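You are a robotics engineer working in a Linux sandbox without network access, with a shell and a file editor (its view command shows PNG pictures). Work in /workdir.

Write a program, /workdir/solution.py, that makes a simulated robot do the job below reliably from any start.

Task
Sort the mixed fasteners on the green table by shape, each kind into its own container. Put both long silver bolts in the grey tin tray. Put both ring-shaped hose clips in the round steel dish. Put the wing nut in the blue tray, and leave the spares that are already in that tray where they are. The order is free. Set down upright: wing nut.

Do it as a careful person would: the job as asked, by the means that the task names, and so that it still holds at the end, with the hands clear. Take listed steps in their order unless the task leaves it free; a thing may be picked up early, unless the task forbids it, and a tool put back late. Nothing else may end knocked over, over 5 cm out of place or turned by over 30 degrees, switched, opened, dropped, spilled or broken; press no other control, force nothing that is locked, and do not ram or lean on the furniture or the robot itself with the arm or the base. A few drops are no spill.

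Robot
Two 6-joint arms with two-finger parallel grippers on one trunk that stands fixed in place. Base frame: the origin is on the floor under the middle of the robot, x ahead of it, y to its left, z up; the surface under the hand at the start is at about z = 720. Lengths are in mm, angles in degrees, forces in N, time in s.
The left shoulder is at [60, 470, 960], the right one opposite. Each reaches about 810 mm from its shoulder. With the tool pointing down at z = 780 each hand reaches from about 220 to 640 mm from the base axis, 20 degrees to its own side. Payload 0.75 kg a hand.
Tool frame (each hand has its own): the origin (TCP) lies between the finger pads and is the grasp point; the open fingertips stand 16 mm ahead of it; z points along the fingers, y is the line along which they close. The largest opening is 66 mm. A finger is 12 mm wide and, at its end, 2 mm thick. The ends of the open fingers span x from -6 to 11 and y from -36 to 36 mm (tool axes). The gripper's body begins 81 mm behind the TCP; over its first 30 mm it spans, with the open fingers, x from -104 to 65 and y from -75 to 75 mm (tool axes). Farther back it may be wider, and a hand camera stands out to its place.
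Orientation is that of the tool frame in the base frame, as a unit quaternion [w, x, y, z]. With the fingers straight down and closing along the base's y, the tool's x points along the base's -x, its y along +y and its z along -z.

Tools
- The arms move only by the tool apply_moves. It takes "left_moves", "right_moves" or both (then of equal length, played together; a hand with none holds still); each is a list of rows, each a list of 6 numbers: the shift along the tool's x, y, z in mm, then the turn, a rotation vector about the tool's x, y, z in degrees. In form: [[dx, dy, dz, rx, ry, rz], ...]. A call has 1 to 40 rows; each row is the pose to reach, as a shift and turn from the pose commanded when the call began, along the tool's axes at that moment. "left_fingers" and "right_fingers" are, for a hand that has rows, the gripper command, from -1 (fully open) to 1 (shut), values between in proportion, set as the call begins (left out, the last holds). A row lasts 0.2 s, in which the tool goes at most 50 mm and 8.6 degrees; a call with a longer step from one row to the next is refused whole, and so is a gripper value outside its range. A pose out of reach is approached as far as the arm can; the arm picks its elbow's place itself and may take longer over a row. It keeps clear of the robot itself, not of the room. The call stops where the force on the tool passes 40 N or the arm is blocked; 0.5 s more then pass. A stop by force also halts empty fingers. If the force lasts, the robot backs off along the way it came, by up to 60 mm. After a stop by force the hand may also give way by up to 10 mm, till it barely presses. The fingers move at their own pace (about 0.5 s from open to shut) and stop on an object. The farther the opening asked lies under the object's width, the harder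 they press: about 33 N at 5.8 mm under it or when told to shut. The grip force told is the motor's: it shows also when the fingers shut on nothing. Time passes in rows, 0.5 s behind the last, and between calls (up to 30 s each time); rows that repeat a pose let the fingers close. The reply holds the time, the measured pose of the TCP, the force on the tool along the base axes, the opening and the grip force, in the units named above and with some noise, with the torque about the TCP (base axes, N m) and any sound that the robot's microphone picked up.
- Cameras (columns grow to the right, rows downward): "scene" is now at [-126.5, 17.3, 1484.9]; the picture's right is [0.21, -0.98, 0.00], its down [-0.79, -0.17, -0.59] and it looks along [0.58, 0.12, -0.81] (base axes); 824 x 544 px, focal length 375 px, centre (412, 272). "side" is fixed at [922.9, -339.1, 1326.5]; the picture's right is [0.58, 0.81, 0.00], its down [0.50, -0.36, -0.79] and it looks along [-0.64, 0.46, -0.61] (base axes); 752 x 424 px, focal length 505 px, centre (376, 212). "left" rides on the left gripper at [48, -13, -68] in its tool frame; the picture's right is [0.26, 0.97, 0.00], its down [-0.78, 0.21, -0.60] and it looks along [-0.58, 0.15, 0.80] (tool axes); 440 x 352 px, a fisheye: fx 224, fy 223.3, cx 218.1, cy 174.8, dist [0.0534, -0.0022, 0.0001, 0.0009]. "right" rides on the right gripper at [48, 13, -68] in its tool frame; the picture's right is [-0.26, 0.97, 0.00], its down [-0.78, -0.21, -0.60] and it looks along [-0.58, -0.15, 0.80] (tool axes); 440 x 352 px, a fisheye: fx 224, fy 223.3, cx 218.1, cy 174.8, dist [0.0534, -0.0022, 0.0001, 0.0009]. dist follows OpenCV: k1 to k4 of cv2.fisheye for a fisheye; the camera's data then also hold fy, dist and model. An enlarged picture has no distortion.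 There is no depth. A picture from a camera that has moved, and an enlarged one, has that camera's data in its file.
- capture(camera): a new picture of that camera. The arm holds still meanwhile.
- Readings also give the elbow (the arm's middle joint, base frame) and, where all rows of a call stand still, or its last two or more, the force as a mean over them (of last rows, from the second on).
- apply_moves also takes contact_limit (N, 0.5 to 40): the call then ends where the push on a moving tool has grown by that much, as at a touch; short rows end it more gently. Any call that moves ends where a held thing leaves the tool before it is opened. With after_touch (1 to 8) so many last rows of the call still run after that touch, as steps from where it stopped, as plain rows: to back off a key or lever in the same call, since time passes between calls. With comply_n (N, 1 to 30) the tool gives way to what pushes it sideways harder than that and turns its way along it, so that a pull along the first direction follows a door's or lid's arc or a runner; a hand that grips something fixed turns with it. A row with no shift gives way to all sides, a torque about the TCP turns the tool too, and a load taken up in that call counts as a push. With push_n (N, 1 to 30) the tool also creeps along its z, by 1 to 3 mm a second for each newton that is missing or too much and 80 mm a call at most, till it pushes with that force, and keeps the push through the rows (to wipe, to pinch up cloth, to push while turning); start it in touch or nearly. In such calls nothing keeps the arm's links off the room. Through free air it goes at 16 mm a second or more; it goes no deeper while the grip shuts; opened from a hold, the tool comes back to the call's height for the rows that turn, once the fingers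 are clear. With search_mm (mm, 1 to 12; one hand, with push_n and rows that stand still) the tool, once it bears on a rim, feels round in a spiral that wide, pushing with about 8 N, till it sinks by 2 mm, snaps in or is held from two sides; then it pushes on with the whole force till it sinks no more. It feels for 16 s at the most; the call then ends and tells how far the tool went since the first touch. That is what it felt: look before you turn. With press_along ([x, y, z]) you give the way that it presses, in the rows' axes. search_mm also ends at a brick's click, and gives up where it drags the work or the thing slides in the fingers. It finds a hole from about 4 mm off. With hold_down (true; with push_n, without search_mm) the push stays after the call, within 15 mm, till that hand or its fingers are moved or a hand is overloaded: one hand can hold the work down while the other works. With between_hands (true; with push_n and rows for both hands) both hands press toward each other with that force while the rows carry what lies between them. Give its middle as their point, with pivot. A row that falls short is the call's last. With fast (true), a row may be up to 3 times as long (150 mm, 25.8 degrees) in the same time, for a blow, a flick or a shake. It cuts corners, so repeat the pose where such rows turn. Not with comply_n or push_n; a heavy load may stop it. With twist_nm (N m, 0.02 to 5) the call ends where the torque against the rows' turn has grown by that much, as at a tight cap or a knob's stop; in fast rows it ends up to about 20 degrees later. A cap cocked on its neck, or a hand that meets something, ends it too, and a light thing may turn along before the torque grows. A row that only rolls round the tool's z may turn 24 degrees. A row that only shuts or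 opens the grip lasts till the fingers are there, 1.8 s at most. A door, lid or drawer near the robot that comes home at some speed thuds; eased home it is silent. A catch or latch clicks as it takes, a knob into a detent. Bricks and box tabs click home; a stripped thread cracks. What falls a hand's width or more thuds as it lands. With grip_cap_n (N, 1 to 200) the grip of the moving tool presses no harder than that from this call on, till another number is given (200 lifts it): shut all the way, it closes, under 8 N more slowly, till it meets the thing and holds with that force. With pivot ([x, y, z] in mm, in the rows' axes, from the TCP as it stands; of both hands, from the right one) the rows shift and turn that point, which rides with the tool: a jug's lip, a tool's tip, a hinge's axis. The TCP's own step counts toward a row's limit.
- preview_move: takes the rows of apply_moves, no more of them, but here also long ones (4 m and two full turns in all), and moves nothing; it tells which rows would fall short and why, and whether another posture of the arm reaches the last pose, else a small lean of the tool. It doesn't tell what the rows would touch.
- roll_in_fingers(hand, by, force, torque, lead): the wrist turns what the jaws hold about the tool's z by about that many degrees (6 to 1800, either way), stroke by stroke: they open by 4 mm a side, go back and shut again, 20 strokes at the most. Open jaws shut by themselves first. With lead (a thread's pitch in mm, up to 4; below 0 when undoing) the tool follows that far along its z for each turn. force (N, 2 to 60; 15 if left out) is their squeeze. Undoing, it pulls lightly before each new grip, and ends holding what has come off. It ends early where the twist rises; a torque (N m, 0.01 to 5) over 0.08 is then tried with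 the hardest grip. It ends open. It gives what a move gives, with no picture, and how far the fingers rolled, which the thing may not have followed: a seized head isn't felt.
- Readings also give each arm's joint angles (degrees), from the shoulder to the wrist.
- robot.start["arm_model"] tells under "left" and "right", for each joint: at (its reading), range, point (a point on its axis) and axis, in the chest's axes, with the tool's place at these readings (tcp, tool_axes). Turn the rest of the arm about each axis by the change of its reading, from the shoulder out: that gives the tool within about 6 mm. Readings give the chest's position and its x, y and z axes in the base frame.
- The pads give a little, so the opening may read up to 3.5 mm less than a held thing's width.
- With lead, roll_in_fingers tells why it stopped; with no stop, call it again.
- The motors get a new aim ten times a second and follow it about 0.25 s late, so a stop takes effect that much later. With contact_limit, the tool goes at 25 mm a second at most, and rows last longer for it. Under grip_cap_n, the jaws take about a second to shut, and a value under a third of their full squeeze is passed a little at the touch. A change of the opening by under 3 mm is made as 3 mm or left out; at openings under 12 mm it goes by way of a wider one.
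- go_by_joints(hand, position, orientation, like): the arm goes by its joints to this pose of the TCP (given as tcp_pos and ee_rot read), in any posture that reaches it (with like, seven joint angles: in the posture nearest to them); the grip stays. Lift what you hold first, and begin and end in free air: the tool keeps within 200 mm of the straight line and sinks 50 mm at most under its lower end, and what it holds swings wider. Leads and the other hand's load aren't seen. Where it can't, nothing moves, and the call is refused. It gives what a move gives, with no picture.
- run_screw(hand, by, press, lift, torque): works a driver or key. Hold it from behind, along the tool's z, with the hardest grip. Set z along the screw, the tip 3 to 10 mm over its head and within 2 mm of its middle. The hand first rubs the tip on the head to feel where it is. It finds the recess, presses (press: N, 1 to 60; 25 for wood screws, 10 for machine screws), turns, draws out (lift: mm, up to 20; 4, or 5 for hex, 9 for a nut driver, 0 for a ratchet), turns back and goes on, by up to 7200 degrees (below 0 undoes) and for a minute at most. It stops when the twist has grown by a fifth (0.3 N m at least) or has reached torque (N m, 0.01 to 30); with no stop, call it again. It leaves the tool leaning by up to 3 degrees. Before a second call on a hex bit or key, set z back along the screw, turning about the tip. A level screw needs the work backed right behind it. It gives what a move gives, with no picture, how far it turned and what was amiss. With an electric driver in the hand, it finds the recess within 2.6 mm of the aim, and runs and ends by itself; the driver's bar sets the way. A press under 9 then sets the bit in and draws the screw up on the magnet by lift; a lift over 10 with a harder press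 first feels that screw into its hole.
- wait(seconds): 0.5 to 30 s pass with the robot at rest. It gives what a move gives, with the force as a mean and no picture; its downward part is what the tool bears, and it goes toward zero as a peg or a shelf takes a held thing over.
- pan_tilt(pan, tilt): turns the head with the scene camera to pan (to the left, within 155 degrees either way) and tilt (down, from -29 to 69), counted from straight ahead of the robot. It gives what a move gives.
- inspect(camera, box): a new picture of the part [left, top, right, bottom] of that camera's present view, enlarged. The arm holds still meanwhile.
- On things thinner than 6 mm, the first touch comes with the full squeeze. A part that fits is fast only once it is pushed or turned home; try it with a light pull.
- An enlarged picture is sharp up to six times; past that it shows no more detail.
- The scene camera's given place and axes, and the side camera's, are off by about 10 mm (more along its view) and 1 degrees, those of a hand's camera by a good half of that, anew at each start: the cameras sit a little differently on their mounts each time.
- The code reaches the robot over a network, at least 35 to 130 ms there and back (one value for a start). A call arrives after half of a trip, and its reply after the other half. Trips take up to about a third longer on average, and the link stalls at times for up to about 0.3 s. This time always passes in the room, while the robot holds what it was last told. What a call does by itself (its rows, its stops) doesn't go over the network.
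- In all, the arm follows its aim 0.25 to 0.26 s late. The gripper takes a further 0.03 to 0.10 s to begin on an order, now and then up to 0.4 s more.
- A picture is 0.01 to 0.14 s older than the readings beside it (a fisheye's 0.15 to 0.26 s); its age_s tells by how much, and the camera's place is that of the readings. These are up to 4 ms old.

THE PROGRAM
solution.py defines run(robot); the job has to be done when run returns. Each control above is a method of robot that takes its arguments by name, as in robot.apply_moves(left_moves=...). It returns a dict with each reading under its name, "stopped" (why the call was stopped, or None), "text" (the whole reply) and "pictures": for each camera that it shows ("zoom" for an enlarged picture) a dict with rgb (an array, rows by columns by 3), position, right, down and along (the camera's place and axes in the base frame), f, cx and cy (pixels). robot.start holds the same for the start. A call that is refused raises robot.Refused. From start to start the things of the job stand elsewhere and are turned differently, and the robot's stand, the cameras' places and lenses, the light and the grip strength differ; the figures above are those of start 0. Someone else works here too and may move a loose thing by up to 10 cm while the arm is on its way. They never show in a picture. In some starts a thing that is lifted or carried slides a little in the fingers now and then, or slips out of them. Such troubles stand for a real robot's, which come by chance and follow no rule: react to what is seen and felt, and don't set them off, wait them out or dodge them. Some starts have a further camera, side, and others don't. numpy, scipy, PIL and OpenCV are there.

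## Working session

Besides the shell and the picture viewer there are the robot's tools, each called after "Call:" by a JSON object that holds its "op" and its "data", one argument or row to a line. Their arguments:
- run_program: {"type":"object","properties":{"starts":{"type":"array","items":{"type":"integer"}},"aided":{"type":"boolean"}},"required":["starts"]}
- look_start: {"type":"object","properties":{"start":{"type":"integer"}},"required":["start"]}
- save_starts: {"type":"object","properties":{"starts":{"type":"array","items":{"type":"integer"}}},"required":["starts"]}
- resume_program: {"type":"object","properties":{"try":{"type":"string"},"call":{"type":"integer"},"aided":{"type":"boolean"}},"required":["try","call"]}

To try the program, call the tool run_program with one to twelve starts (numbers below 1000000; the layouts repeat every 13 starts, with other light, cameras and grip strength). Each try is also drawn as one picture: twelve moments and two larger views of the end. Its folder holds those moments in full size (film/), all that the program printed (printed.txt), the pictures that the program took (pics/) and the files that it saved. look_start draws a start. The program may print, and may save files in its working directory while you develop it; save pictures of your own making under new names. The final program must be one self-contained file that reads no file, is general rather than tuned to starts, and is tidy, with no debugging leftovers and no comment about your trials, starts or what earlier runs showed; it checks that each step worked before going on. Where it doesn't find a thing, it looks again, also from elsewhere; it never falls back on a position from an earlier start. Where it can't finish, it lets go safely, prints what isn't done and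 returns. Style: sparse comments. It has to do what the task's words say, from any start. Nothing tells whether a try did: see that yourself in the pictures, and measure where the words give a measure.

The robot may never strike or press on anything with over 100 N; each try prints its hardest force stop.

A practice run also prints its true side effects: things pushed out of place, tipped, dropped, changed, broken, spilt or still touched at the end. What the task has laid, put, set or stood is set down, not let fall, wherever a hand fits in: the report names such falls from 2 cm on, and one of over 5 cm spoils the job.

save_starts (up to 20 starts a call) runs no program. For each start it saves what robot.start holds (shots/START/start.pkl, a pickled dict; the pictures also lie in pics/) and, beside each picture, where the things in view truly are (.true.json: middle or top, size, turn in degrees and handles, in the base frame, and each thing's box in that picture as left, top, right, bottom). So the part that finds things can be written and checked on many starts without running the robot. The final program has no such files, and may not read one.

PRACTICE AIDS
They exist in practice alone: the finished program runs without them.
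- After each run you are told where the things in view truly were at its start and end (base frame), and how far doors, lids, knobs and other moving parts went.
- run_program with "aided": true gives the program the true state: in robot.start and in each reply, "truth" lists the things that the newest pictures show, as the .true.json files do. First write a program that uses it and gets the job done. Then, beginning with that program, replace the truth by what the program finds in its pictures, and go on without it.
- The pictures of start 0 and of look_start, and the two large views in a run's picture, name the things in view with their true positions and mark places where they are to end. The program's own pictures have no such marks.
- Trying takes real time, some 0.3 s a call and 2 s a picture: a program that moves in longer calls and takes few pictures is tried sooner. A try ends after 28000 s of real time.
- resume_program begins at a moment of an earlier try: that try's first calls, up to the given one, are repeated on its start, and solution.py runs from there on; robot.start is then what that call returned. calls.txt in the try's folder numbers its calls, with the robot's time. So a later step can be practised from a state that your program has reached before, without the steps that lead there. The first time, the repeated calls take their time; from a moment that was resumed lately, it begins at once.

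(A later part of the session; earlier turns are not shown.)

Call:
{"op": "run_program", "data": {
  "starts": [145,146,147,148],
  "aided": true
}}

```text
start 145: the program ran to its end; ended at 93 s after 78 calls; force stops 0; side effects: none; picture: runs/034_start145/film.png
truly, at the start (base frame, mm): bolt middle [273.0, 27.0, 729.0], turned -110.0 degrees; tin scrap tray middle [388.0, -118.0, 731.0], turned -164.0 degrees; bolt middle [490.0, 24.0, 729.0], turned -7.0 degrees; hose clip middle [353.0, 278.0, 726.0], turned 75.0 degrees; steel parts dish middle [526.0, 259.0, 744.0], turned -7.0 degrees; hose clip middle [429.0, 141.0, 726.0], turned 91.0 degrees; wing nut middle [324.0, 36.0, 730.0], turned -179.0 degrees; blue spares tray middle [595.0, 80.0, 731.0], turned 90.0 degrees; black test probe middle [625.0, 385.0, 725.0], turned -180.0 degrees; multimeter dial middle [618.0, 485.0, 751.0], turned to -0.0 degrees (shut -48.0, open 48.0); pink multimeter middle [615.0, 485.0, 738.0], turned 90.0 degrees; yellow spare coil middle [567.0, 78.0, 733.0], turned 84.0 degrees; blue spare coil middle [567.0, 25.0, 733.0], turned 98.0 degrees; spare fibre washer middle [626.0, 71.0, 722.0], turned 83.0 degrees; spark plug middle [582.0, -68.0, 728.0], turned 160.0 degrees; red test probe middle [625.0, 590.0, 725.0], turned 180.0 degrees
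truly, at the end (base frame, mm): bolt middle [273.0, 27.0, 729.0], turned -110.0 degrees; tin scrap tray middle [388.0, -118.0, 731.0], turned -164.0 degrees; bolt middle [490.0, 24.0, 729.0], turned -7.0 degrees; hose clip middle [353.0, 278.0, 726.0], turned 75.0 degrees; steel parts dish middle [526.0, 259.0, 744.0], turned -7.0 degrees; hose clip middle [429.0, 141.0, 726.0], turned 91.0 degrees; wing nut middle [583.0, 124.0, 732.0], turned 160.0 degrees; blue spares tray middle [595.0, 80.0, 731.0], turned 90.0 degrees; multimeter dial middle [618.0, 485.0, 751.0], turned to -0.0 degrees (shut -48.0, open 48.0); pink multimeter middle [615.0, 485.0, 738.0], turned 90.0 degrees; pliers middle [582.0, -318.0, 728.0], turned 102.0 degrees; black test probe middle [625.0, 385.0, 725.0], turned -180.0 degrees
truly, parts that move: multimeter dial turns from -48 (shut) to 48 (open) degrees: -0 at the start, -0 to -0 on the way, -0 at the end
All parts are in their containers.

start 146: the program ran to its end; ended at 111 s after 90 calls; force stops 0; side effects: none; picture: runs/034_start146/film.png
truly, at the start (base frame, mm): bolt middle [268.0, -183.0, 729.0], turned -136.0 degrees; tin scrap tray middle [429.0, -291.0, 731.0], turned 92.0 degrees; bolt middle [397.0, -50.0, 729.0], turned -20.0 degrees; hose clip middle [300.0, 161.0, 726.0], turned 141.0 degrees; steel parts dish middle [435.0, 169.0, 741.0], turned 167.0 degrees; hose clip middle [280.0, 1.0, 726.0], turned 13.0 degrees; wing nut middle [234.0, -110.0, 730.0], turned -5.0 degrees; blue spares tray middle [601.0, -17.0, 731.0], turned 11.0 degrees; blue spare coil middle [541.0, 0.0, 733.0], turned 19.0 degrees; clear glass fuse middle [515.0, -290.0, 723.0], turned 110.0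 degrees; spark plug middle [532.0, -168.0, 728.0], turned 160.0 degrees; blown glass fuse middle [545.0, -250.0, 723.0], turned 55.0 degrees; yellow spare coil middle [594.0, 10.0, 733.0], turned 5.0 degrees; spare fibre washer middle [554.0, -60.0, 722.0], turned 16.0 degrees; insulating tape middle [595.0, -265.0, 729.0], turned 90.0 degrees; copper wire reel middle [603.0, -147.0, 744.0], turned 100.0 degrees
truly, at the end (base frame, mm): bolt middle [268.0, -183.0, 729.0], turned -136.0 degrees; tin scrap tray middle [429.0, -291.0, 731.0], turned 92.0 degrees; bolt middle [397.0, -50.0, 729.0], turned -20.0 degrees; hose clip middle [300.0, 161.0, 726.0], turned 141.0 degrees; steel parts dish middle [435.0, 169.0, 741.0], turned 167.0 degrees; hose clip middle [280.0, 1.0, 726.0], turned 13.0 degrees; wing nut middle [571.0, -30.0, 732.0], turned 41.0 degrees; blue spares tray middle [601.0, -17.0, 731.0], turned 11.0 degrees; pliers middle [532.0, -418.0, 728.0], turned 102.0 degrees; multimeter dial middle [568.0, 385.0, 751.0], turned to -0.0 degrees (shut -48.0, open 48.0); pink multimeter middle [565.0, 385.0, 738.0], turned 90.0 degrees; clear glass fuse middle [515.0, -290.0, 723.0], turned 110.0 degrees; top left parts cabinet drawer middle [524.0, 761.0, 968.0], slid to 0.0 (shut 0.0, open 125.0); red test probe middle [575.0, 490.0, 725.0], turned 180.0 degrees; blown glass fuse middle [545.0, -250.0, 723.0], turned 55.0 degrees; solder reel middle [600.0, -330.0, 733.0], turned 120.0 degrees
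truly, parts that move: multimeter dial turns from -48 (shut) to 48 (open) degrees: -0 at the start, -0 to -0 on the way, -0 at the end; top left parts cabinet drawer slides from 0 (shut) to 125 (open) mm: 0 at the start, 0 to 0 on the way, 0 at the end; second left parts cabinet drawer slides from 0 (shut) to 125 (open) mm: 0 at the start, 0 to 0 on the way, 0 at the end
the wing nut is not where it was
All parts are in their containers.

start 147: the program ran to its end; ended at 94 s after 77 calls; force stops 0; side effects: none; picture: runs/034_start147/film.png
truly, at the start (base frame, mm): bolt middle [230.0, -33.0, 729.0], turned 87.0 degrees; tin scrap tray middle [354.0, -166.0, 731.0], turned 76.0 degrees; bolt middle [398.0, -45.0, 729.0], turned 129.0 degrees; hose clip middle [300.0, 168.0, 726.0], turned -100.0 degrees; steel parts dish middle [359.0, 308.0, 741.0], turned -65.0 degrees; hose clip middle [391.0, 49.0, 726.0], turned -52.0 degrees; wing nut middle [451.0, 113.0, 730.0], turned -85.0 degrees; blue spares tray middle [592.0, 82.0, 731.0], turned 10.0 degrees; spark plug middle [532.0, -68.0, 728.0], turned 160.0 degrees; clear glass fuse middle [515.0, -190.0, 723.0], turned 110.0 degrees; blown glass fuse middle [545.0, -150.0, 723.0], turned 55.0 degrees; spare fibre washer middle [544.0, 40.0, 722.0], turned 15.0 degrees; blue spare coil middle [532.0, 100.0, 733.0], turned 18.0 degrees; copper wire reel middle [603.0, -47.0, 744.0], turned 100.0 degrees; insulating tape middle [595.0, -165.0, 729.0], turned 90.0 degrees; spare fibre washer middle [589.0, 50.0, 722.0], turned 3.0 degrees
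truly, at the end (base frame, mm): bolt middle [230.0, -33.0, 729.0], turned 87.0 degrees; tin scrap tray middle [354.0, -166.0, 731.0], turned 76.0 degrees; bolt middle [398.0, -45.0, 729.0], turned 129.0 degrees; hose clip middle [300.0, 168.0, 726.0], turned -100.0 degrees; steel parts dish middle [359.0, 308.0, 741.0], turned -65.0 degrees; hose clip middle [391.0, 49.0, 726.0], turned -52.0 degrees; wing nut middle [619.0, 60.0, 732.0], turned -40.0 degrees; blue spares tray middle [592.0, 82.0, 731.0], turned 10.0 degrees; multimeter dial middle [568.0, 485.0, 751.0], turned to -0.0 degrees (shut -48.0, open 48.0); pink multimeter middle [565.0, 485.0, 738.0], turned 90.0 degrees; pliers middle [532.0, -318.0, 728.0], turned 102.0 degrees; black test probe middle [575.0, 385.0, 725.0], turned -180.0 degrees; red test probe middle [575.0, 590.0, 725.0], turned 180.0 degrees; clear glass fuse middle [515.0, -190.0, 723.0], turned 110.0 degrees
truly, parts that move: multimeter dial turns from -48 (shut) to 48 (open) degrees: -0 at the start, -0 to -0 on the way, -0 at the end
All parts are in their containers.

start 148: the program ran to its end; ended at 64 s after 49 calls; force stops 0; side effects: none; picture: runs/034_start148/film.png
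truly, at the start (base frame, mm): bolt middle [219.0, -11.0, 729.0], turned 92.0 degrees; tin scrap tray middle [339.0, -226.0, 731.0], turned 138.0 degrees; bolt middle [439.0, -32.0, 729.0], turned -32.0 degrees; hose clip middle [318.0, 101.0, 726.0], turned -93.0 degrees; steel parts dish middle [385.0, 259.0, 741.0], turned -6.0 degrees; hose clip middle [409.0, 132.0, 726.0], turned -104.0 degrees; wing nut middle [341.0, -38.0, 730.0], turned 34.0 degrees; blue spares tray middle [580.0, 72.0, 732.0], turned -120.0 degrees; spark plug middle [532.0, -118.0, 728.0], turned 160.0 degrees; clear glass fuse middle [515.0, -240.0, 723.0], turned 110.0 degrees; blown glass fuse middle [545.0, -200.0, 723.0], turned 55.0 degrees; spare fibre washer middle [558.0, 95.0, 724.0], turned -127.0 degrees; copper wire reel middle [603.0, -97.0, 744.0], turned 100.0 degrees; yellow spare coil middle [605.0, 59.0, 734.0], turned -126.0 degrees; insulating tape middle [595.0, -215.0, 729.0], turned 90.0 degrees; blue spare coil middle [633.0, 106.0, 734.0], turned -112.0 degrees
truly, at the end (base frame, mm): bolt middle [219.0, -11.0, 729.0], turned 92.0 degrees; tin scrap tray middle [339.0, -226.0, 731.0], turned 138.0 degrees; bolt middle [439.0, -32.0, 729.0], turned -32.0 degrees; hose clip middle [318.0, 101.0, 726.0], turned -93.0 degrees; steel parts dish middle [385.0, 259.0, 741.0], turned -6.0 degrees; hose clip middle [409.0, 132.0, 726.0], turned -104.0 degrees; wing nut middle [557.0, 55.0, 732.0], turned 81.0 degrees; blue spares tray middle [580.0, 72.0, 732.0], turned -120.0 degrees; multimeter dial middle [568.0, 435.0, 751.0], turned to -0.0 degrees (shut -48.0, open 48.0); pink multimeter middle [565.0, 435.0, 738.0], turned 90.0 degrees; pliers middle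 [532.0, -368.0, 728.0], turned 102.0 degrees; clear glass fuse middle [515.0, -240.0, 723.0], turned 110.0 degrees; red test probe middle [575.0, 540.0, 725.0], turned 180.0 degrees; black test probe middle [575.0, 335.0, 725.0], turned -180.0 degrees; top left parts cabinet drawer middle [524.0, 811.0, 968.0], slid to 0.0 (shut 0.0, open 125.0); solder reel middle [600.0, -280.0, 733.0], turned 120.0 degrees
truly, parts that move: multimeter dial turns from -48 (shut) to 48 (open) degrees: -0 at the start, -0 to -0 on the way, -0 at the end; top left parts cabinet drawer slides from 0 (shut) to 125 (open) mm: 0 at the start, 0 to 0 on the way, 0 at the end
All parts are in their containers.
```

```bash
cd /workdir; ls; cat build.sh; awk 'length>120 {print FILENAME": "FNR}' src/[a-f]_*.py; wc -l src/*.py
```

```text
__pycache__
bolts.pkl
build.sh
cal.pkl
clips.pkl
close.pkl
edit.py
mont.py
pics
runs
shots
show.sh
sol.py
solution.py
src
src_bak1
src_bak2
src_bak3
src_bak4
start0
t_b2.py
t_bolt.py
t_cal.py
t_cal2.py
t_clipdata.py
t_clipshow.py
t_common.py
t_dev.py
t_eval.py
t_fallen.py
t_head.py
t_inside.py
t_looks.py
t_marg.py
t_nudge.py
t_plan.py
t_red.py
t_red2.py
t_slips.py
t_stray.py
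t_tops.py
t_up.py
t_up2.py
t_upturn.py
t_vac.py
t_vac2.py
tops.pkl
v
#!/bin/bash
# build.sh -> sol.py (clean); build.sh dev -> solution.py with logging; build.sh final -> clean solution.py
cd /workdir; cat src/[a-h]_*.py > sol.py
[ "$1" = dev ] && cat sol.py src/z_dev.py > solution.py
[ "$1" = final ] && cp sol.py solution.py
python3 -m py_compile sol.py
    91 src/a_head.py
   219 src/b_view.py
   346 src/c_things.py
   298 src/d_arm.py
   347 src/e_plan.py
   421 src/f_job.py
    62 src/x_base.py
    80 src/x_vis.py
    35 src/y_exp1.py
    40 src/y_exp2.py
    32 src/y_exp3.py
    14 src/y_exp4.py
    24 src/y_exp5.py
    64 src/z_dev.py
  2073 total
```

```bash
cd /workdir; cat src/a_head.py src/b_view.py
```

```text
"""Sort bolts, hose clips and a wing nut into their containers.

The head camera maps the table from above. Every hand picture is matched to the table's
texture in that map, which tells where the hand truly is. The map's frame is the base frame
with the table top at z = 0. Lengths are in mm, angles in degrees.
"""
from copy import copy
from dataclasses import dataclass, replace
from functools import cached_property
from itertools import product

import cv2
import numpy as np
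from scipy.optimize import least_squares
from scipy.spatial.transform import Rotation

TABLE_Z = 720.0
MAP_LOW = np.array([150.0, -480.0])
MAP_SIZE = np.array([660.0, 960.0])
MAP_RES = 0.6
UP = np.array([0.0, 0.0, 1.0])


class Trouble(Exception):
    """A step did not work; look again and plan anew."""


# ---------------------------------------------------------------- geometry

def turn(axis, angle):
    """Rotation matrices about the x (0), y (1) or z (2) axis."""
    a = np.radians(np.asarray(angle, float))
    i, j = (axis + 1) % 3, (axis + 2) % 3
    R = np.zeros(a.shape + (3, 3))
    R[..., axis, axis] = 1
    R[..., i, i] = R[..., j, j] = np.cos(a)
    R[..., j, i] = np.sin(a)
    R[..., i, j] = -np.sin(a)
    return R


def pose(R, p):
    T = np.zeros(np.broadcast_shapes(np.shape(R)[:-2], np.shape(p)[:-1]) + (4, 4))
    T[..., :3, :3], T[..., :3, 3], T[..., 3, 3] = R, p, 1
    return T


def carry(T, points):
    """Points (n, 3) moved by one pose or by a stack of poses."""
    return points @ np.swapaxes(T[..., :3, :3], -1, -2) + T[..., None, :3, 3]


def nudged(T, change):
    """T shifted by change[:3] and turned about its own origin by the rotation vector change[3:]."""
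    R = Rotation.from_rotvec(change[3:], degrees=True).as_matrix()
    return pose(R @ T[..., :3, :3], T[..., :3, 3] + change[:3])


def difference(T, base):
    """The change for which nudged(base, change) is T."""
    R = Rotation.from_matrix(T[:3, :3] @ base[:3, :3].T)
    return np.r_[T[:3, 3] - base[:3, 3], R.as_rotvec(degrees=True)]


def wrap(angle, period=360):
    return (angle + period / 2) % period - period / 2


def heading(angle):
    a = np.radians(angle)
    return np.stack([np.cos(a), np.sin(a), np.zeros_like(a)], -1)


def lattice(*axes):
    return np.stack(np.meshgrid(*axes, indexing="ij"), -1).reshape(-1, len(axes))


def plane(low, size, res, z):
    """A level grid of points: rows run along x, columns along y."""
    x, y = (low[k] + res * np.arange(int(size[k] / res), dtype=np.float32) for k in (0, 1))
    return np.stack(np.broadcast_arrays(x[:, None], y[None], np.float32(z)), -1)


def blur(image, sigma):
    return cv2.GaussianBlur(image.astype(np.float32), (0, 0), sigma)


def disc(radius):
    r = np.arange(-int(radius), int(radius) + 1)
    return (np.hypot(r[:, None], r) <= radius).astype(np.uint8)


# ---------------------------------------------------------------- pictures

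class View:
    """A picture, its lens, and its camera's pose in the map's frame."""

    def __init__(self, rgb, T, f, centre, dist=None, paint=None):
        self.rgb, self.T, self.dist = rgb, T, dist
        self.f, self.centre = np.asarray(f, float), np.asarray(centre, float) - 0.5
        self.paint = self.table_paint() if paint is None else paint
        self.hidden = rgb.max(2) == 0
        self.metal_floor = False

    @classmethod
    def of(cls, reply, paint=None):
        pic = next(iter(reply["pictures"].values()))
        R = Rotation.from_matrix(np.c_[pic["right"], pic["down"], pic["along"]]).as_matrix()
        dist = pic["dist"] if pic.get("model") == "fisheye" else None
        return cls(pic["rgb"], pose(R, pic["position"] - TABLE_Z * UP),
                   (pic["f"], pic.get("fy", pic["f"])), (pic["cx"], pic["cy"]), dist, paint)

    @property
    def eye(self):
        return self.T[:3, 3]

    def project(self, points):
        d = (points - self.eye.astype(points.dtype)) @ self.T[:3, :3].astype(points.dtype)
        if self.dist is None:
            scale = 1 / np.maximum(d[..., 2], 1e-3)
        else:
            r = np.maximum(np.hypot(d[..., 0], d[..., 1]), 1e-6)
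            a = np.arctan2(r, d[..., 2])
            scale = a * np.polyval([*self.dist[::-1], 1], a * a) / r
        return (self.centre + self.f * d[..., :2] * scale[..., None]).astype(np.float32)

    def sample(self, image, points, outside=0):
        """The image's values where the points appear."""
        uv = np.clip(self.project(points), -9, 9999).reshape(-1, 2)
        count = len(uv)
        uv = np.pad(uv, ((0, 1024 - count % 1024), (0, 0))).reshape(-1, 1024, 2)
        values = cv2.remap(image.astype(np.float32, copy=False), uv, None, cv2.INTER_LINEAR,
                           borderValue=(outside,) * 4)
        return values.reshape((-1,) + image.shape[2:])[:count].reshape(points.shape[:-1] + image.shape[2:])

    def cover(self, points, margin=0):
        """The pixels that the points' hull covers."""
        mask = np.zeros(self.hidden.shape, np.uint8)
        cv2.fillConvexPoly(mask, cv2.convexHull(np.clip(self.project(points), -5000, 5000).astype(np.int32)), 1)
        return cv2.dilate(mask, disc(margin)) > 0

    def hide(self, hulls):
        for points in hulls:
            self.hidden |= self.cover(points, 2)

    @cached_property
    def log(self):
        return np.log(blur(self.rgb, 0.8) + 4)

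    def table_paint(self):
        """How green and how blue the table's paint looks to this camera."""
        r, g, b = self.log[::3, ::3].reshape(-1, 3).T
        green = g - (r + b) / 2
        painted = (green > 0.09) & (green < 0.35) & (g > 3.6)
        if painted.sum() < 200:
            return 0.17, -0.07
        return float(np.median(green[painted])), float(np.median((b - g)[painted]))

    @cached_property
    def green(self):
        """0 on neutral things, 1 on the table."""
        return self.log @ np.float32([-0.5, 1, -0.5]) / self.paint[0]

    @cached_property
    def blue(self):
        """About 0 on the table and on metal, 0.3 on the blue tray."""
        return self.log[..., 2] - self.log[..., 1] - self.paint[1]

    @cached_property
    def shine(self):
        """High on the upward faces of metal parts."""
        grey = -np.abs(np.minimum(self.green, 1.4) + 0.3)
        warm = np.clip(self.log[..., 0] - self.log[..., 2], -0.6, 0.4)
        return 0.34 * grey + 0.3 * warm + 0.4 * self.log[..., 1]

    @cached_property
    def light(self):
        """Brightness against the table's."""
        painted = self.green > 0.6
        level = float(np.median(self.log[..., 1][painted])) if painted.sum() > 500 else 4.8
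        return np.exp(self.log[..., 1] - level)

    @cached_property
    def table(self):
        green, blue = blur(self.green, 1.2), blur(self.blue, 1.2)
        return (green > 0.36) & (green < 2.0) & (np.abs(blue) < 0.12) & (self.light > 0.4) & ~self.hidden

    @cached_property
    def washers(self):
        """The flat red spares in the blue tray."""
        return cv2.dilate(np.uint8((self.green < -1.6) & (self.blue > 0)), disc(3)) > 0

    @cached_property
    def ground(self):
        """What lies about level with the table: its paint, and the blue tray's floor."""
        return self.table | ((np.abs(blur(self.blue, 1.2) - 0.34) < 0.15) | self.washers) & ~self.hidden


def stitch(tiles):
    """Pictures taken from one place, joined into one that looks straight down."""
    grid = plane(MAP_LOW, MAP_SIZE, MAP_RES, 0)
    total, weight = np.zeros(grid.shape, np.float32), np.zeros(grid.shape[:2], np.float32)
    for tile in tiles:
        inside = np.pad(np.ones(np.subtract(tile.rgb.shape[:2], 6), np.uint8), 3)
        w = tile.sample(cv2.distanceTransform(inside, cv2.DIST_L2, 3) ** 2, grid)
        total += tile.sample(tile.rgb, grid) * w[..., None]
        weight += w
    eye = tiles[0].eye
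    R = np.array([[0, 1, 0], [1, 0, 0], [0, 0, -1.0]])
    return View(total / np.maximum(weight, 1e-6)[..., None], pose(R, eye), (eye[2] / MAP_RES,) * 2,
                (eye[:2] - MAP_LOW)[::-1] / MAP_RES + 0.5)


def table_texture(view, low, size, res, reach=np.inf):
    """The paint's fine pattern seen from above, at even contrast, and where it is seen."""
    grid = plane(low, size, res, 0)
    seen = view.sample(view.ground, grid) > 0.99
    seen &= np.linalg.norm(grid[..., :2] - view.eye[:2], axis=-1) < reach
    seen = cv2.erode(seen.astype(np.uint8), disc(2)).astype(np.float32)
    log = view.sample(view.log, grid)
    layers = np.dstack([log[..., 1], log[..., 1] - log[..., 0]]) * seen[..., None]

    def smooth(image, sigma):
        return blur(image, sigma) / (blur(seen, sigma)[..., None] + 1e-4)

    detail = (smooth(layers, 0.9) - smooth(layers, 4.5)) * seen[..., None]
    power = smooth(detail ** 2, 9).sum(2, keepdims=True)
    return detail / np.sqrt(power + 0.005 ** 2), seen


class TableMap:
    """The table's texture, against which a hand camera's pose is measured."""

    def __init__(self):
        self.levels = {}

    def draw(self, top):
        self.levels = {res: table_texture(top, MAP_LOW, MAP_SIZE, res)[0] for res in (MAP_RES, 2 * MAP_RES)}

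    def match(self, view, res, half, search):
        """Table points as the view has them, and where the map has the same patches."""
        full = self.levels[res]
        reach = max(1.8 * view.eye[2], 190)
        first = np.clip((view.eye[:2] - reach - MAP_LOW) // res, 0, np.subtract(full.shape[:2], 60)).astype(int)
        count = np.minimum(int(2 * reach / res), full.shape[:2] - first)
        low = MAP_LOW + first * res
        texture, seen = table_texture(view, low, (count + 0.5) * res, res, reach)
        s = int(search / res)
        full = cv2.copyMakeBorder(full, s, s, s, s, cv2.BORDER_CONSTANT)[first[0]:, first[1]:]
        pairs = []
        for i, j in lattice(range(half, count[0] - half, half), range(half, count[1] - half, half)):
            window = np.s_[i - half:i + half + 1, j - half:j + half + 1]
            if not seen[i, j] or seen[window].mean() < 0.65:
                continue
            around = full[i - half:i + half + 2 * s + 1, j - half:j + half + 2 * s + 1]
            fit = cv2.matchTemplate(around, texture[window], cv2.TM_CCORR) / (2 * half + 1) ** 2
            a, b = np.unravel_index(fit.argmax(), fit.shape)
            if 0 < a < 2 * s and 0 < b < 2 * s and fit[a, b] > 0.2:
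                shift = np.array([a + summit(fit[a - 1:a + 2, b]), b + summit(fit[a, b - 1:b + 2])]) - s
                pairs.append([(i, j), (i, j) + shift])
        return low + res * np.reshape(pairs, (-1, 2, 2)).transpose(1, 0, 2)

    def locate(self, view, doubt):
        """Correct the view's pose. Returns the matched rays and map points, or None."""
        guess = view.T
        for res, half, search in ((2 * MAP_RES, 16, doubt), (MAP_RES, 20, 6), (MAP_RES, 20, 3)):
            here, there = self.match(view, res, half, search)
            good = cv2.findHomography(here, there, cv2.RANSAC, 2.5 * res)[1] if len(here) >= 8 else None
            if good is None or good.sum() < (7 if search == doubt else 20):
                view.T = guess
                return None
            good = good.ravel() > 0
            rays = (np.c_[here[good], np.zeros(good.sum())] - view.eye) @ view.T[:3, :3]
            there = there[good]

            def misfit(change):
                return np.r_[(on_table(nudged(guess, change), rays) - there).ravel(),
                             change * [0.02, 0.02, 0.02, 0.3, 0.3, 0.3]]

            fit = least_squares(misfit, difference(view.T, guess), loss="soft_l1", f_scale=res / 2)
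            view.T = nudged(guess, fit.x)
        if np.median(np.abs(fit.fun)) > 0.7 or np.abs(fit.x[3:]).max() > min(doubt ** 2 / 50, 20):
            view.T = guess
            return None
        return rays, there


def summit(three):
    """Offset of the peak of a parabola through three values."""
    a, b, c = three
    return 0.5 * (a - c) / np.minimum(a - 2 * b + c, -1e-9)


def on_table(T, rays, z=0):
    d = rays @ T[:3, :3].T
    return T[:2, 3] + d[..., :2] * (z - T[2, 3]) / d[..., 2:]


def head_tilt(top, sightings):
    """The turn of the head camera that makes its map agree best with the hand pictures."""
    head_rays = [(np.c_[there, np.zeros(len(there))] - top.eye) @ top.T[:3, :3] for _, _, there in sightings]

    def misfit(x):
        head = nudged(top.T, np.r_[0, 0, 0, x[:2], 0])
        parts = [on_table(nudged(T, change), rays) - on_table(head, seen)
                 for (T, rays, _), seen, change in zip(sightings, head_rays, x[2:].reshape(-1, 6))]
        return np.r_[np.concatenate(parts).ravel(), 0.5 * x[:2]]

    return least_squares(misfit, np.zeros(2 + 6 * len(sightings)), loss="soft_l1", f_scale=0.3).x[:2]
```

```bash
cd /workdir; cat src/c_things.py
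```

```text
# ---------------------------------------------------------------- things

@dataclass(eq=False)
class Thing:
    kind: str
    at: np.ndarray  # the middle of its underside
    yaw: float
    score: float = 1.0

    @property
    def T(self):
        return pose(turn(2, self.yaw), self.at)

    def local(self, points):
        return (points - self.at) @ turn(2, self.yaw)

    def to_own(self, part):
        return replace(part, at=self.local(part.at), yaw=part.yaw - self.yaw)

    def from_own(self, part):
        return replace(part, at=carry(self.T, part.at[None])[0], yaw=part.yaw + self.yaw)


# length, width and height of the rim; the dish is round
CONTAINERS = {"tin tray": (130, 90, 22), "steel dish": (150, 150, 42), "blue tray": (170, 120, 22)}
FLOOR_Z = {"tin tray": 2.0, "steel dish": 14.0, "blue tray": 2.0}
WALL = {"tin tray": 1.5, "steel dish": 13.0, "blue tray": 3.0}  # from the rim's outer edge to the floor's
HOME = {"bolt": "tin tray", "hose clip": "steel dish", "wing nut": "blue tray"}
COUNT = {"bolt": 2, "hose clip": 2, "wing nut": 1}


def depth_inside(container, points):
    """How far inside the container's rim the points lie, seen from above."""
    length, width, _ = CONTAINERS[container.kind]
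    x, y = np.moveaxis(np.abs(container.local(points)[..., :2]), -1, 0)
    if container.kind == "steel dish":
        return length / 2 - np.hypot(x, y)
    return np.minimum(length / 2 - x, width / 2 - y)


def vacated(view, container, margin):
    """How much bare table shows where the container is thought to stand."""
    points = carry(container.T, lattice(*[np.arange(-84, 85, 4.0)] * 2, [CONTAINERS[container.kind][2]]))
    bare = view.table & (view.green > 0.6) & (view.light > 0.55) & ~view.hidden
    return view.sample(bare, points[depth_inside(container, points) > margin]).mean()


def rim_outline(kind):
    """Points on the rim's outer edge, and their outward directions."""
    length, width, height = CONTAINERS[kind]
    if kind == "steel dish":
        normals = heading(np.arange(0, 360, 4.0))
        return normals * length / 2 + height * UP, normals
    points, normals = [], []
    for angle, out, along in ((0, length, width), (90, width, length), (180, length, width), (270, width, length)):
        for s in np.arange(4 - along / 2, along / 2 - 3, 4.0):
            points.append(heading(angle) * out / 2 + heading(angle + 90) * s + height * UP)
            normals.append(heading(angle))
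    return np.array(points), np.array(normals)


def fit_rim(view, container, scaled=False):
    """The container fitted to the edges near its rim, and its size against the expected one."""
    outline, normals = rim_outline(container.kind)
    outside = blur(np.clip(view.green, -0.2, 0.8), 0.8)
    if container.kind == "blue tray":
        outside = blur(-3 * np.clip(view.blue, 0, 0.3), 0.8)
        facing = ((container.local(view.eye) - outline) * normals).sum(1) > 0
        outline[facing, 2] = 0
    x = np.array([*container.at[:2], container.yaw, 1.0])

    def placed(x):
        return carry(pose(turn(2, x[2]), np.r_[x[:2], 0]), outline * [x[3], x[3], 1])

    for span in (9, 4, 2.5):
        steps = np.arange(-span - 0.75, span + 0.8, 0.25)
        points, across = placed(x), normals @ turn(2, x[2]).T
        line = points[:, None] + across[:, None] * steps[:, None]
        profile = view.sample(outside, line)
        rise = profile[:, 6:] - profile[:, :-6]
        visible = view.sample(view.hidden, line, 1).max(1) < 0.5
        edges = points + across * steps[3:-3][rise.argmax(1), None]
        sharp = visible & (rise.max(1) > 0.1)
        if sharp.sum() < 12:
            return replace(container, score=0.0), 1.0
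        start = x.copy()

        def misfit(x):
            gap = ((placed(x) - edges) * across).sum(1)
            return np.r_[gap[sharp], (x[:3] - start[:3]) * 0.05, (x[3] - 1) * (1 if scaled else 1e4)]

        fit = least_squares(misfit, x, loss="cauchy", f_scale=span / 6, x_scale=[1, 1, 1, 0.01])
        x = fit.x
    score = (np.abs(fit.fun[:-4]) < 1.2).sum() / max(visible.sum(), 40)
    return Thing(container.kind, np.r_[x[:2], 0], x[2], score), x[3]


def find_container(view, kind, scaled=False):
    length, width, height = CONTAINERS[kind]
    res = 3.0
    grid = plane(MAP_LOW, MAP_SIZE, res, height)
    if kind == "blue tray":
        area = np.minimum(view.sample(view.blue > 0.15, grid), view.sample(view.blue > 0.15, grid - height * UP))
    else:
        area = view.sample((np.abs(view.green + 0.3) < 0.66) & (np.abs(view.blue) < 0.2) & (view.light > 0.25), grid)
    patch = plane((-120, -120), (243, 243), res, 0)
    best = None
    for yaw in [0] if kind == "steel dish" else range(0, 180, 5):
        depth = depth_inside(Thing(kind, np.zeros(3), yaw), patch)
        inner, border, band = depth > 0, (depth > 0) & (depth < 9), (depth < 0) & (depth > -9)
        kernel = 0.5 * inner / inner.sum() + 0.5 * border / border.sum() - band / band.sum()
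        fit = cv2.filter2D(area, -1, kernel.astype(np.float32), borderType=cv2.BORDER_CONSTANT)
        cell = np.unravel_index(fit.argmax(), fit.shape)
        if best is None or fit[cell] > best.score:
            best = Thing(kind, np.r_[grid[cell][:2], 0], yaw, fit[cell])
    container, scale = fit_rim(view, best, scaled)
    return (container, scale) if best.score > 0.4 and container.score > 0.3 else (None, 1.0)


@dataclass
class Shape:
    """How a part looks, and the room that it takes."""
    discs: np.ndarray  # upright cylinders; rows of x, y, radius, height
    ridges: np.ndarray = None  # bright lines; rows of point, direction, distance to either side, weight
    anchor: tuple = None  # a place amid bright metal
    sure: float = 1.0  # the ridge score from which on a match counts
    period: float = 360
    contrast: float = 0.3


def ridge(points, direction, gap, weight=1):
    return np.c_[points, np.broadcast_to(direction, points.shape), np.tile((gap, weight), (len(points), 1))]


def ring(radius, z, angles, gap):
    angles = np.asarray(angles, float)
    return ridge(heading(angles) * radius + z * UP, heading(angles + 90), gap)


def lying_wing(side, along, across):
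    """Points along and across one wing of a nut that lies on its side, counted from the wing's tip."""
    return ((0, 15.7, 3.2) + lattice(along, across) @ [(0.72, 0.64, -0.27), (-0.66, 0.75, 0)]) * (1, side, 1)


SHAPES = {
    "bolt": Shape(
        np.array([(-24, 0, 10, 18), (24, 0, 10, 18), *[(x, 0, 6, 14) for x in range(-12, 13, 6)]]),
        np.vstack([ridge(lattice(np.linspace(-19, 19, 7), [-2.2, 2.2], [9.5]), (1, 0, 0), 9.5),
                   ridge(lattice([-25.5, 25.5], [-2.2, 0, 2.2], [12]), (1, 0, 0), 15),
                   ridge(lattice([-38, -34, 34, 38], [0], [10.5]), (1, 0, 0), 8, weight=-1.5)]),
        anchor=(0, 0, 9.5), sure=0.76, period=180, contrast=0.35),
    "hose clip": Shape(
        np.array([(0, 0, 21.5, 12), (24, -8, 7, 12), (24, 0, 6, 12), (24, 8, 7, 12)]),
        np.vstack([ring(20.6, 11, np.arange(35, 330, 14.5), 2.0),
                   ridge(lattice([24.8], [-6, -3, 0, 3, 6], [11]), (0, 1, 0), 7)]),
        anchor=(24.8, 0, 11), sure=0.55, contrast=0.18),
    "wing nut": Shape(
        np.array([(0, 0, 8, 12), (-14, 0, 5, 19), (14, 0, 5, 19)]),
        np.vstack([ring(5.2, 10, [45, 75, 105, 135, -45, -75, -105, -135], 3.8),
                   ridge(np.linspace((9.5, 0, 14), (17, 0, 18), 4), (0.88, 0, 0.47), 3.2),
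                   ridge(np.linspace((-9.5, 0, 14), (-17, 0, 18), 4), (-0.88, 0, 0.47), 3.2)]),
        anchor=(0, 0, 10), sure=0.72, period=180),
    "fallen nut": Shape(
        np.array([(-12, 0, 8, 15), (-3, -13, 7, 8), (-3, 13, 7, 8)]),
        np.vstack([ridge(lying_wing(side, along, [-1.2, 1.2]), (0.72, 0.64 * side, -0.27), 6.2, weight)
                   for side in (1, -1) for along, weight in (([-11, -8, -5, -2, 1], 1), ([6], -1.5))]),
        anchor=(-3.5, 12.6, 4.5), sure=0.81, contrast=0.2),
    "stray part": Shape(np.array([(0, 0, 27, 44)])),
}
SHAPES["upturned clip"] = SHAPES["hose clip"]


def view_into(view, container, others=()):
    """The view prepared for finding parts in a container. On metal, only fine detail tells them."""
    if container.kind == "blue tray":
        return view
    outline, normals = rim_outline(container.kind)
    floor = (outline - WALL[container.kind] * normals) * (1, 1, 0) + FLOOR_Z[container.kind] * UP
    opening, outer, inner = (view.cover(carry(container.T, points)) for points in (
        outline - 3.5 * normals, floor + 2.5 * normals, floor - 2.5 * normals))
    used = opening & (inner | ~outer) & ~view.hidden
    for part in others:
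        used &= ~view.cover(hull_of(part, 2))
    fine = np.abs(view.log[..., 1] - blur(view.log[..., 1], 1.5))
    view = copy(view)
    view.shine = 1.2 * blur(np.tanh(np.maximum(fine - 0.01, 0) / 0.02) * used, 2) / (blur(used, 2) + 0.2)
    view.light, view.metal_floor = np.ones_like(fine), True
    return view


def shape_in(view, kind):
    shape = SHAPES[kind]
    if view.metal_floor:
        return replace(shape, ridges=shape.ridges + 5 * np.eye(8)[6], sure=shape.sure - 0.11)
    return shape


def ridge_score(view, shape, places, yaws, bright):
    """How well the shape shows at each of the places (n, 3) with each of the yaws."""
    R = turn(2, yaws).astype(np.float32)
    ridges = shape.ridges.astype(np.float32)
    offsets, along = (np.swapaxes(R @ ridges[:, k:k + 3].T, 1, 2) for k in (0, 3))
    across = np.cross(along, (places.mean(0) - view.eye).astype(np.float32))
    across *= ridges[:, 6:7] / (np.linalg.norm(across, axis=-1, keepdims=True) + 1e-6)
    points = places.astype(np.float32)[:, None, None] + offsets
    sides = np.maximum(view.sample(view.shine, points + across, 9), view.sample(view.shine, points - across, 9))
    rise = (view.sample(bright, points) - sides) / shape.contrast
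    weight = ridges[:, 7]
    return np.tanh(1.5 * np.maximum(rise, np.where(weight > 0, -0.15, 0))) @ weight / (weight > 0).sum()


def refine_part(view, part):
    """The part fitted to the picture. A score above 0 is a sure match."""
    shape = shape_in(view, part.kind)
    at, yaw = part.at, part.yaw
    for step in (1, 1, 0.5, 0.25):
        places = at + lattice(*[np.arange(-2, 3) * step] * 2, [0])
        yaws = yaw + np.arange(-2, 3) * step * 3
        score = ridge_score(view, shape, places, yaws, view.shine)
        weight = np.exp((score - score.max()) / 0.01)
        at, yaw = np.average(places, 0, weight.sum(1)), np.average(yaws, 0, weight.sum(0))
    part = Thing(part.kind, at, wrap(yaw), float(score.max()) - shape.sure)
    body = carry(part.T, shape.ridges[shape.ridges[:, 7] > 0, :3])
    if view.metal_floor:
        flaws = [0.8 - view.sample(view.shine, body).mean()]
    else:
        green, blue = (np.median(view.sample(colour, body)) for colour in (view.green, view.blue))
        flaws = [abs(green + 0.4) - 1.1, 3 * (blue - 0.22), 0.75 - bare_around(view, part)]
        if part.kind == "bolt":
            flaws += shank_flaws(view, part)
        if part.kind == "fallen nut":
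            beside = carry(part.T, np.vstack([lying_wing(side, [-6, -3, 0, 3], [-6.5, 6.5]) for side in (1, -1)]))
            flaws += [2 * (0.95 - view.sample(view.ground | view.hidden, beside).mean())]
    part.score -= float(np.maximum(flaws, 0).sum())
    return part


def hull_of(part, margin=0.0):
    """Points round the part's bottom (first half) and top."""
    rim = heading(np.arange(0, 360, 30.0))
    return carry(part.T, np.vstack([(x, y, z * height) + rim * (radius + margin)
                                    for z in (0, 1) for x, y, radius, height in SHAPES[part.kind].discs]))


def bare_around(view, part):
    """The share of the part's surroundings that is bare ground."""
    around = hull_of(part, 8)
    hidden = view.sample(view.hidden, around, 1).reshape(2, -1).max(0) > 0.5
    bare = view.sample(view.ground if part.at[2] > 0 else view.table, around).reshape(2, -1).max(0)
    return float(bare[~hidden].mean()) if not hidden.all() else 0.0


def shank_flaws(view, bolt):
    """A bolt's shank is evenly bright; a spark plug is black and white, and a tool's handle is dark."""
    points = carry(bolt.T, lattice(np.arange(-17.5, 18), np.arange(-3, 3.5), [9.5])).reshape(6, -1, 3)
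    seen = view.sample(view.hidden, points, 1).max(1) < 0.5
    light = view.sample(view.light, points, 1).mean(1)[seen]
    return [2 * (np.log(light).std() - 0.1), 1.5 * (0.95 - light.mean())] if seen.any() else [1.0]


def upturned(view, clip):
    """Whether the head of the clip's screw points clockwise, as it does when the clip lies upside down."""
    points = lattice(np.arange(21, 30, 0.75), np.arange(-19.5, 20, 0.75), [11])
    x, y = np.abs(points[:, 0] - 24.5), points[:, 1]
    metal = (x < 3.7) & (np.abs(y) < 8) | (x < 2.3) & (np.abs(y - 12) < 3.2)
    poses, green = pose(turn(2, clip.yaw + np.arange(-21, 22, 1.5)), clip.at), np.clip(view.green, 0, 0.45)
    fits = [view.sample(green, carry(poses, points * (1, side, 1))) @ (1 - 2 * metal) for side in (1, -1)]
    return fits[1].max() > fits[0].max()


def find_parts(view, kind, low, size, z=0.0):
    """The best matches for a kind of part that lies at height z within a rectangle."""
    shape = shape_in(view, kind)
    res = 2.0
    grid = plane(low, size, res / 2, z + shape.anchor[2])
    shine = blur(view.sample(view.shine, grid), 0.8)
    metal = cv2.morphologyEx(shine, cv2.MORPH_TOPHAT, disc(11)) * (view.sample(view.light, grid) > 0.6)
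    metal = cv2.dilate(metal, disc(5 if kind == "wing nut" else 1))[::2, ::2]
    anchors = grid[::2, ::2][metal > 0.25]
    if not len(anchors):
        return []
    pixels = view.f[0] / np.linalg.norm(anchors.mean(0) - view.eye)
    bright = cv2.dilate(view.shine, disc(max(1.0 * pixels, 1)))
    yaws = np.arange(0, shape.period, 8.0)
    about_anchor = replace(shape, ridges=shape.ridges - np.r_[shape.anchor, np.zeros(5)])
    tiles = (anchors[:, :2] // 50) @ [100, 1]
    found = []
    for tile in np.unique(tiles):
        places = anchors[tiles == tile]
        score = ridge_score(view, about_anchor, places, yaws, bright)
        found += [(row.max(), place, yaws[row.argmax()]) for row, place in zip(score, places)]
    parts, tried = [], []
    for score, place, yaw in sorted(found, key=lambda f: -f[0]):
        if len(tried) == 40 or score < 0.35:
            break
        if all(np.linalg.norm(place - other) > 5 for other in tried):
            tried.append(place)
            parts.append(refine_part(view, Thing(kind, place - turn(2, yaw) @ shape.anchor, yaw)))
    return distinct(parts)


def find_inside(view, kind, container, others=(), expected=()):
    """The matches for a kind of part in a container. Where one is expected, a weaker match will do."""
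    view = view_into(view, container, others)
    parts = find_parts(view, kind, container.at[:2] - 100, (200, 200), FLOOR_Z[container.kind])
    return [part for part in parts if depth_inside(container, part.at) > 5
            and part.score > (-0.13 if any(distance(part, other) < 12 for other in expected) else 0)]


def find_strays(top, changed, containers, parts, near):
    """Whatever has turned up on the table in an odd pose; one thing at most."""
    new = changed & ~top.table
    for points in [carry(box.T, rim_outline(box.kind)[0]) for box in containers] + [hull_of(part, 3) for part in parts]:
        new &= ~top.cover(points, 4)
    res = 2.0
    grid = plane(near[:2] - 130, (260, 260), res, 20)
    new = (top.sample(new, grid) > 0.5) & np.all([depth_inside(box, grid) < 0 for box in containers], 0)
    area = cv2.filter2D(new.astype(np.float32), -1, disc(26 / res).astype(np.float32)) * res ** 2
    if area.max() < 60:
        return []
    new &= np.linalg.norm(grid - grid[np.unravel_index(area.argmax(), area.shape)], axis=-1) < 28
    return [Thing("stray part", grid[new].mean(0) * (1, 1, 0), 0.0)]


def in_full_view(view, part):
    return view.sample(view.hidden, hull_of(part, 4), 1).mean() < 0.03


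def distance(part, other):
    return np.linalg.norm((part.at - other.at)[:2])


def same(part, other):
    along, across, _ = np.abs(part.local(other.at))
    in_line = part.kind == "bolt" and along < 52 and across < 9 and abs(wrap(part.yaw - other.yaw, 180)) < 25
    return in_line or distance(part, other) < 22


def distinct(parts):
    kept = []
    for part in sorted(parts, key=lambda p: -p.score):
        if not any(same(other, part) for other in kept):
            kept.append(part)
    return kept
```

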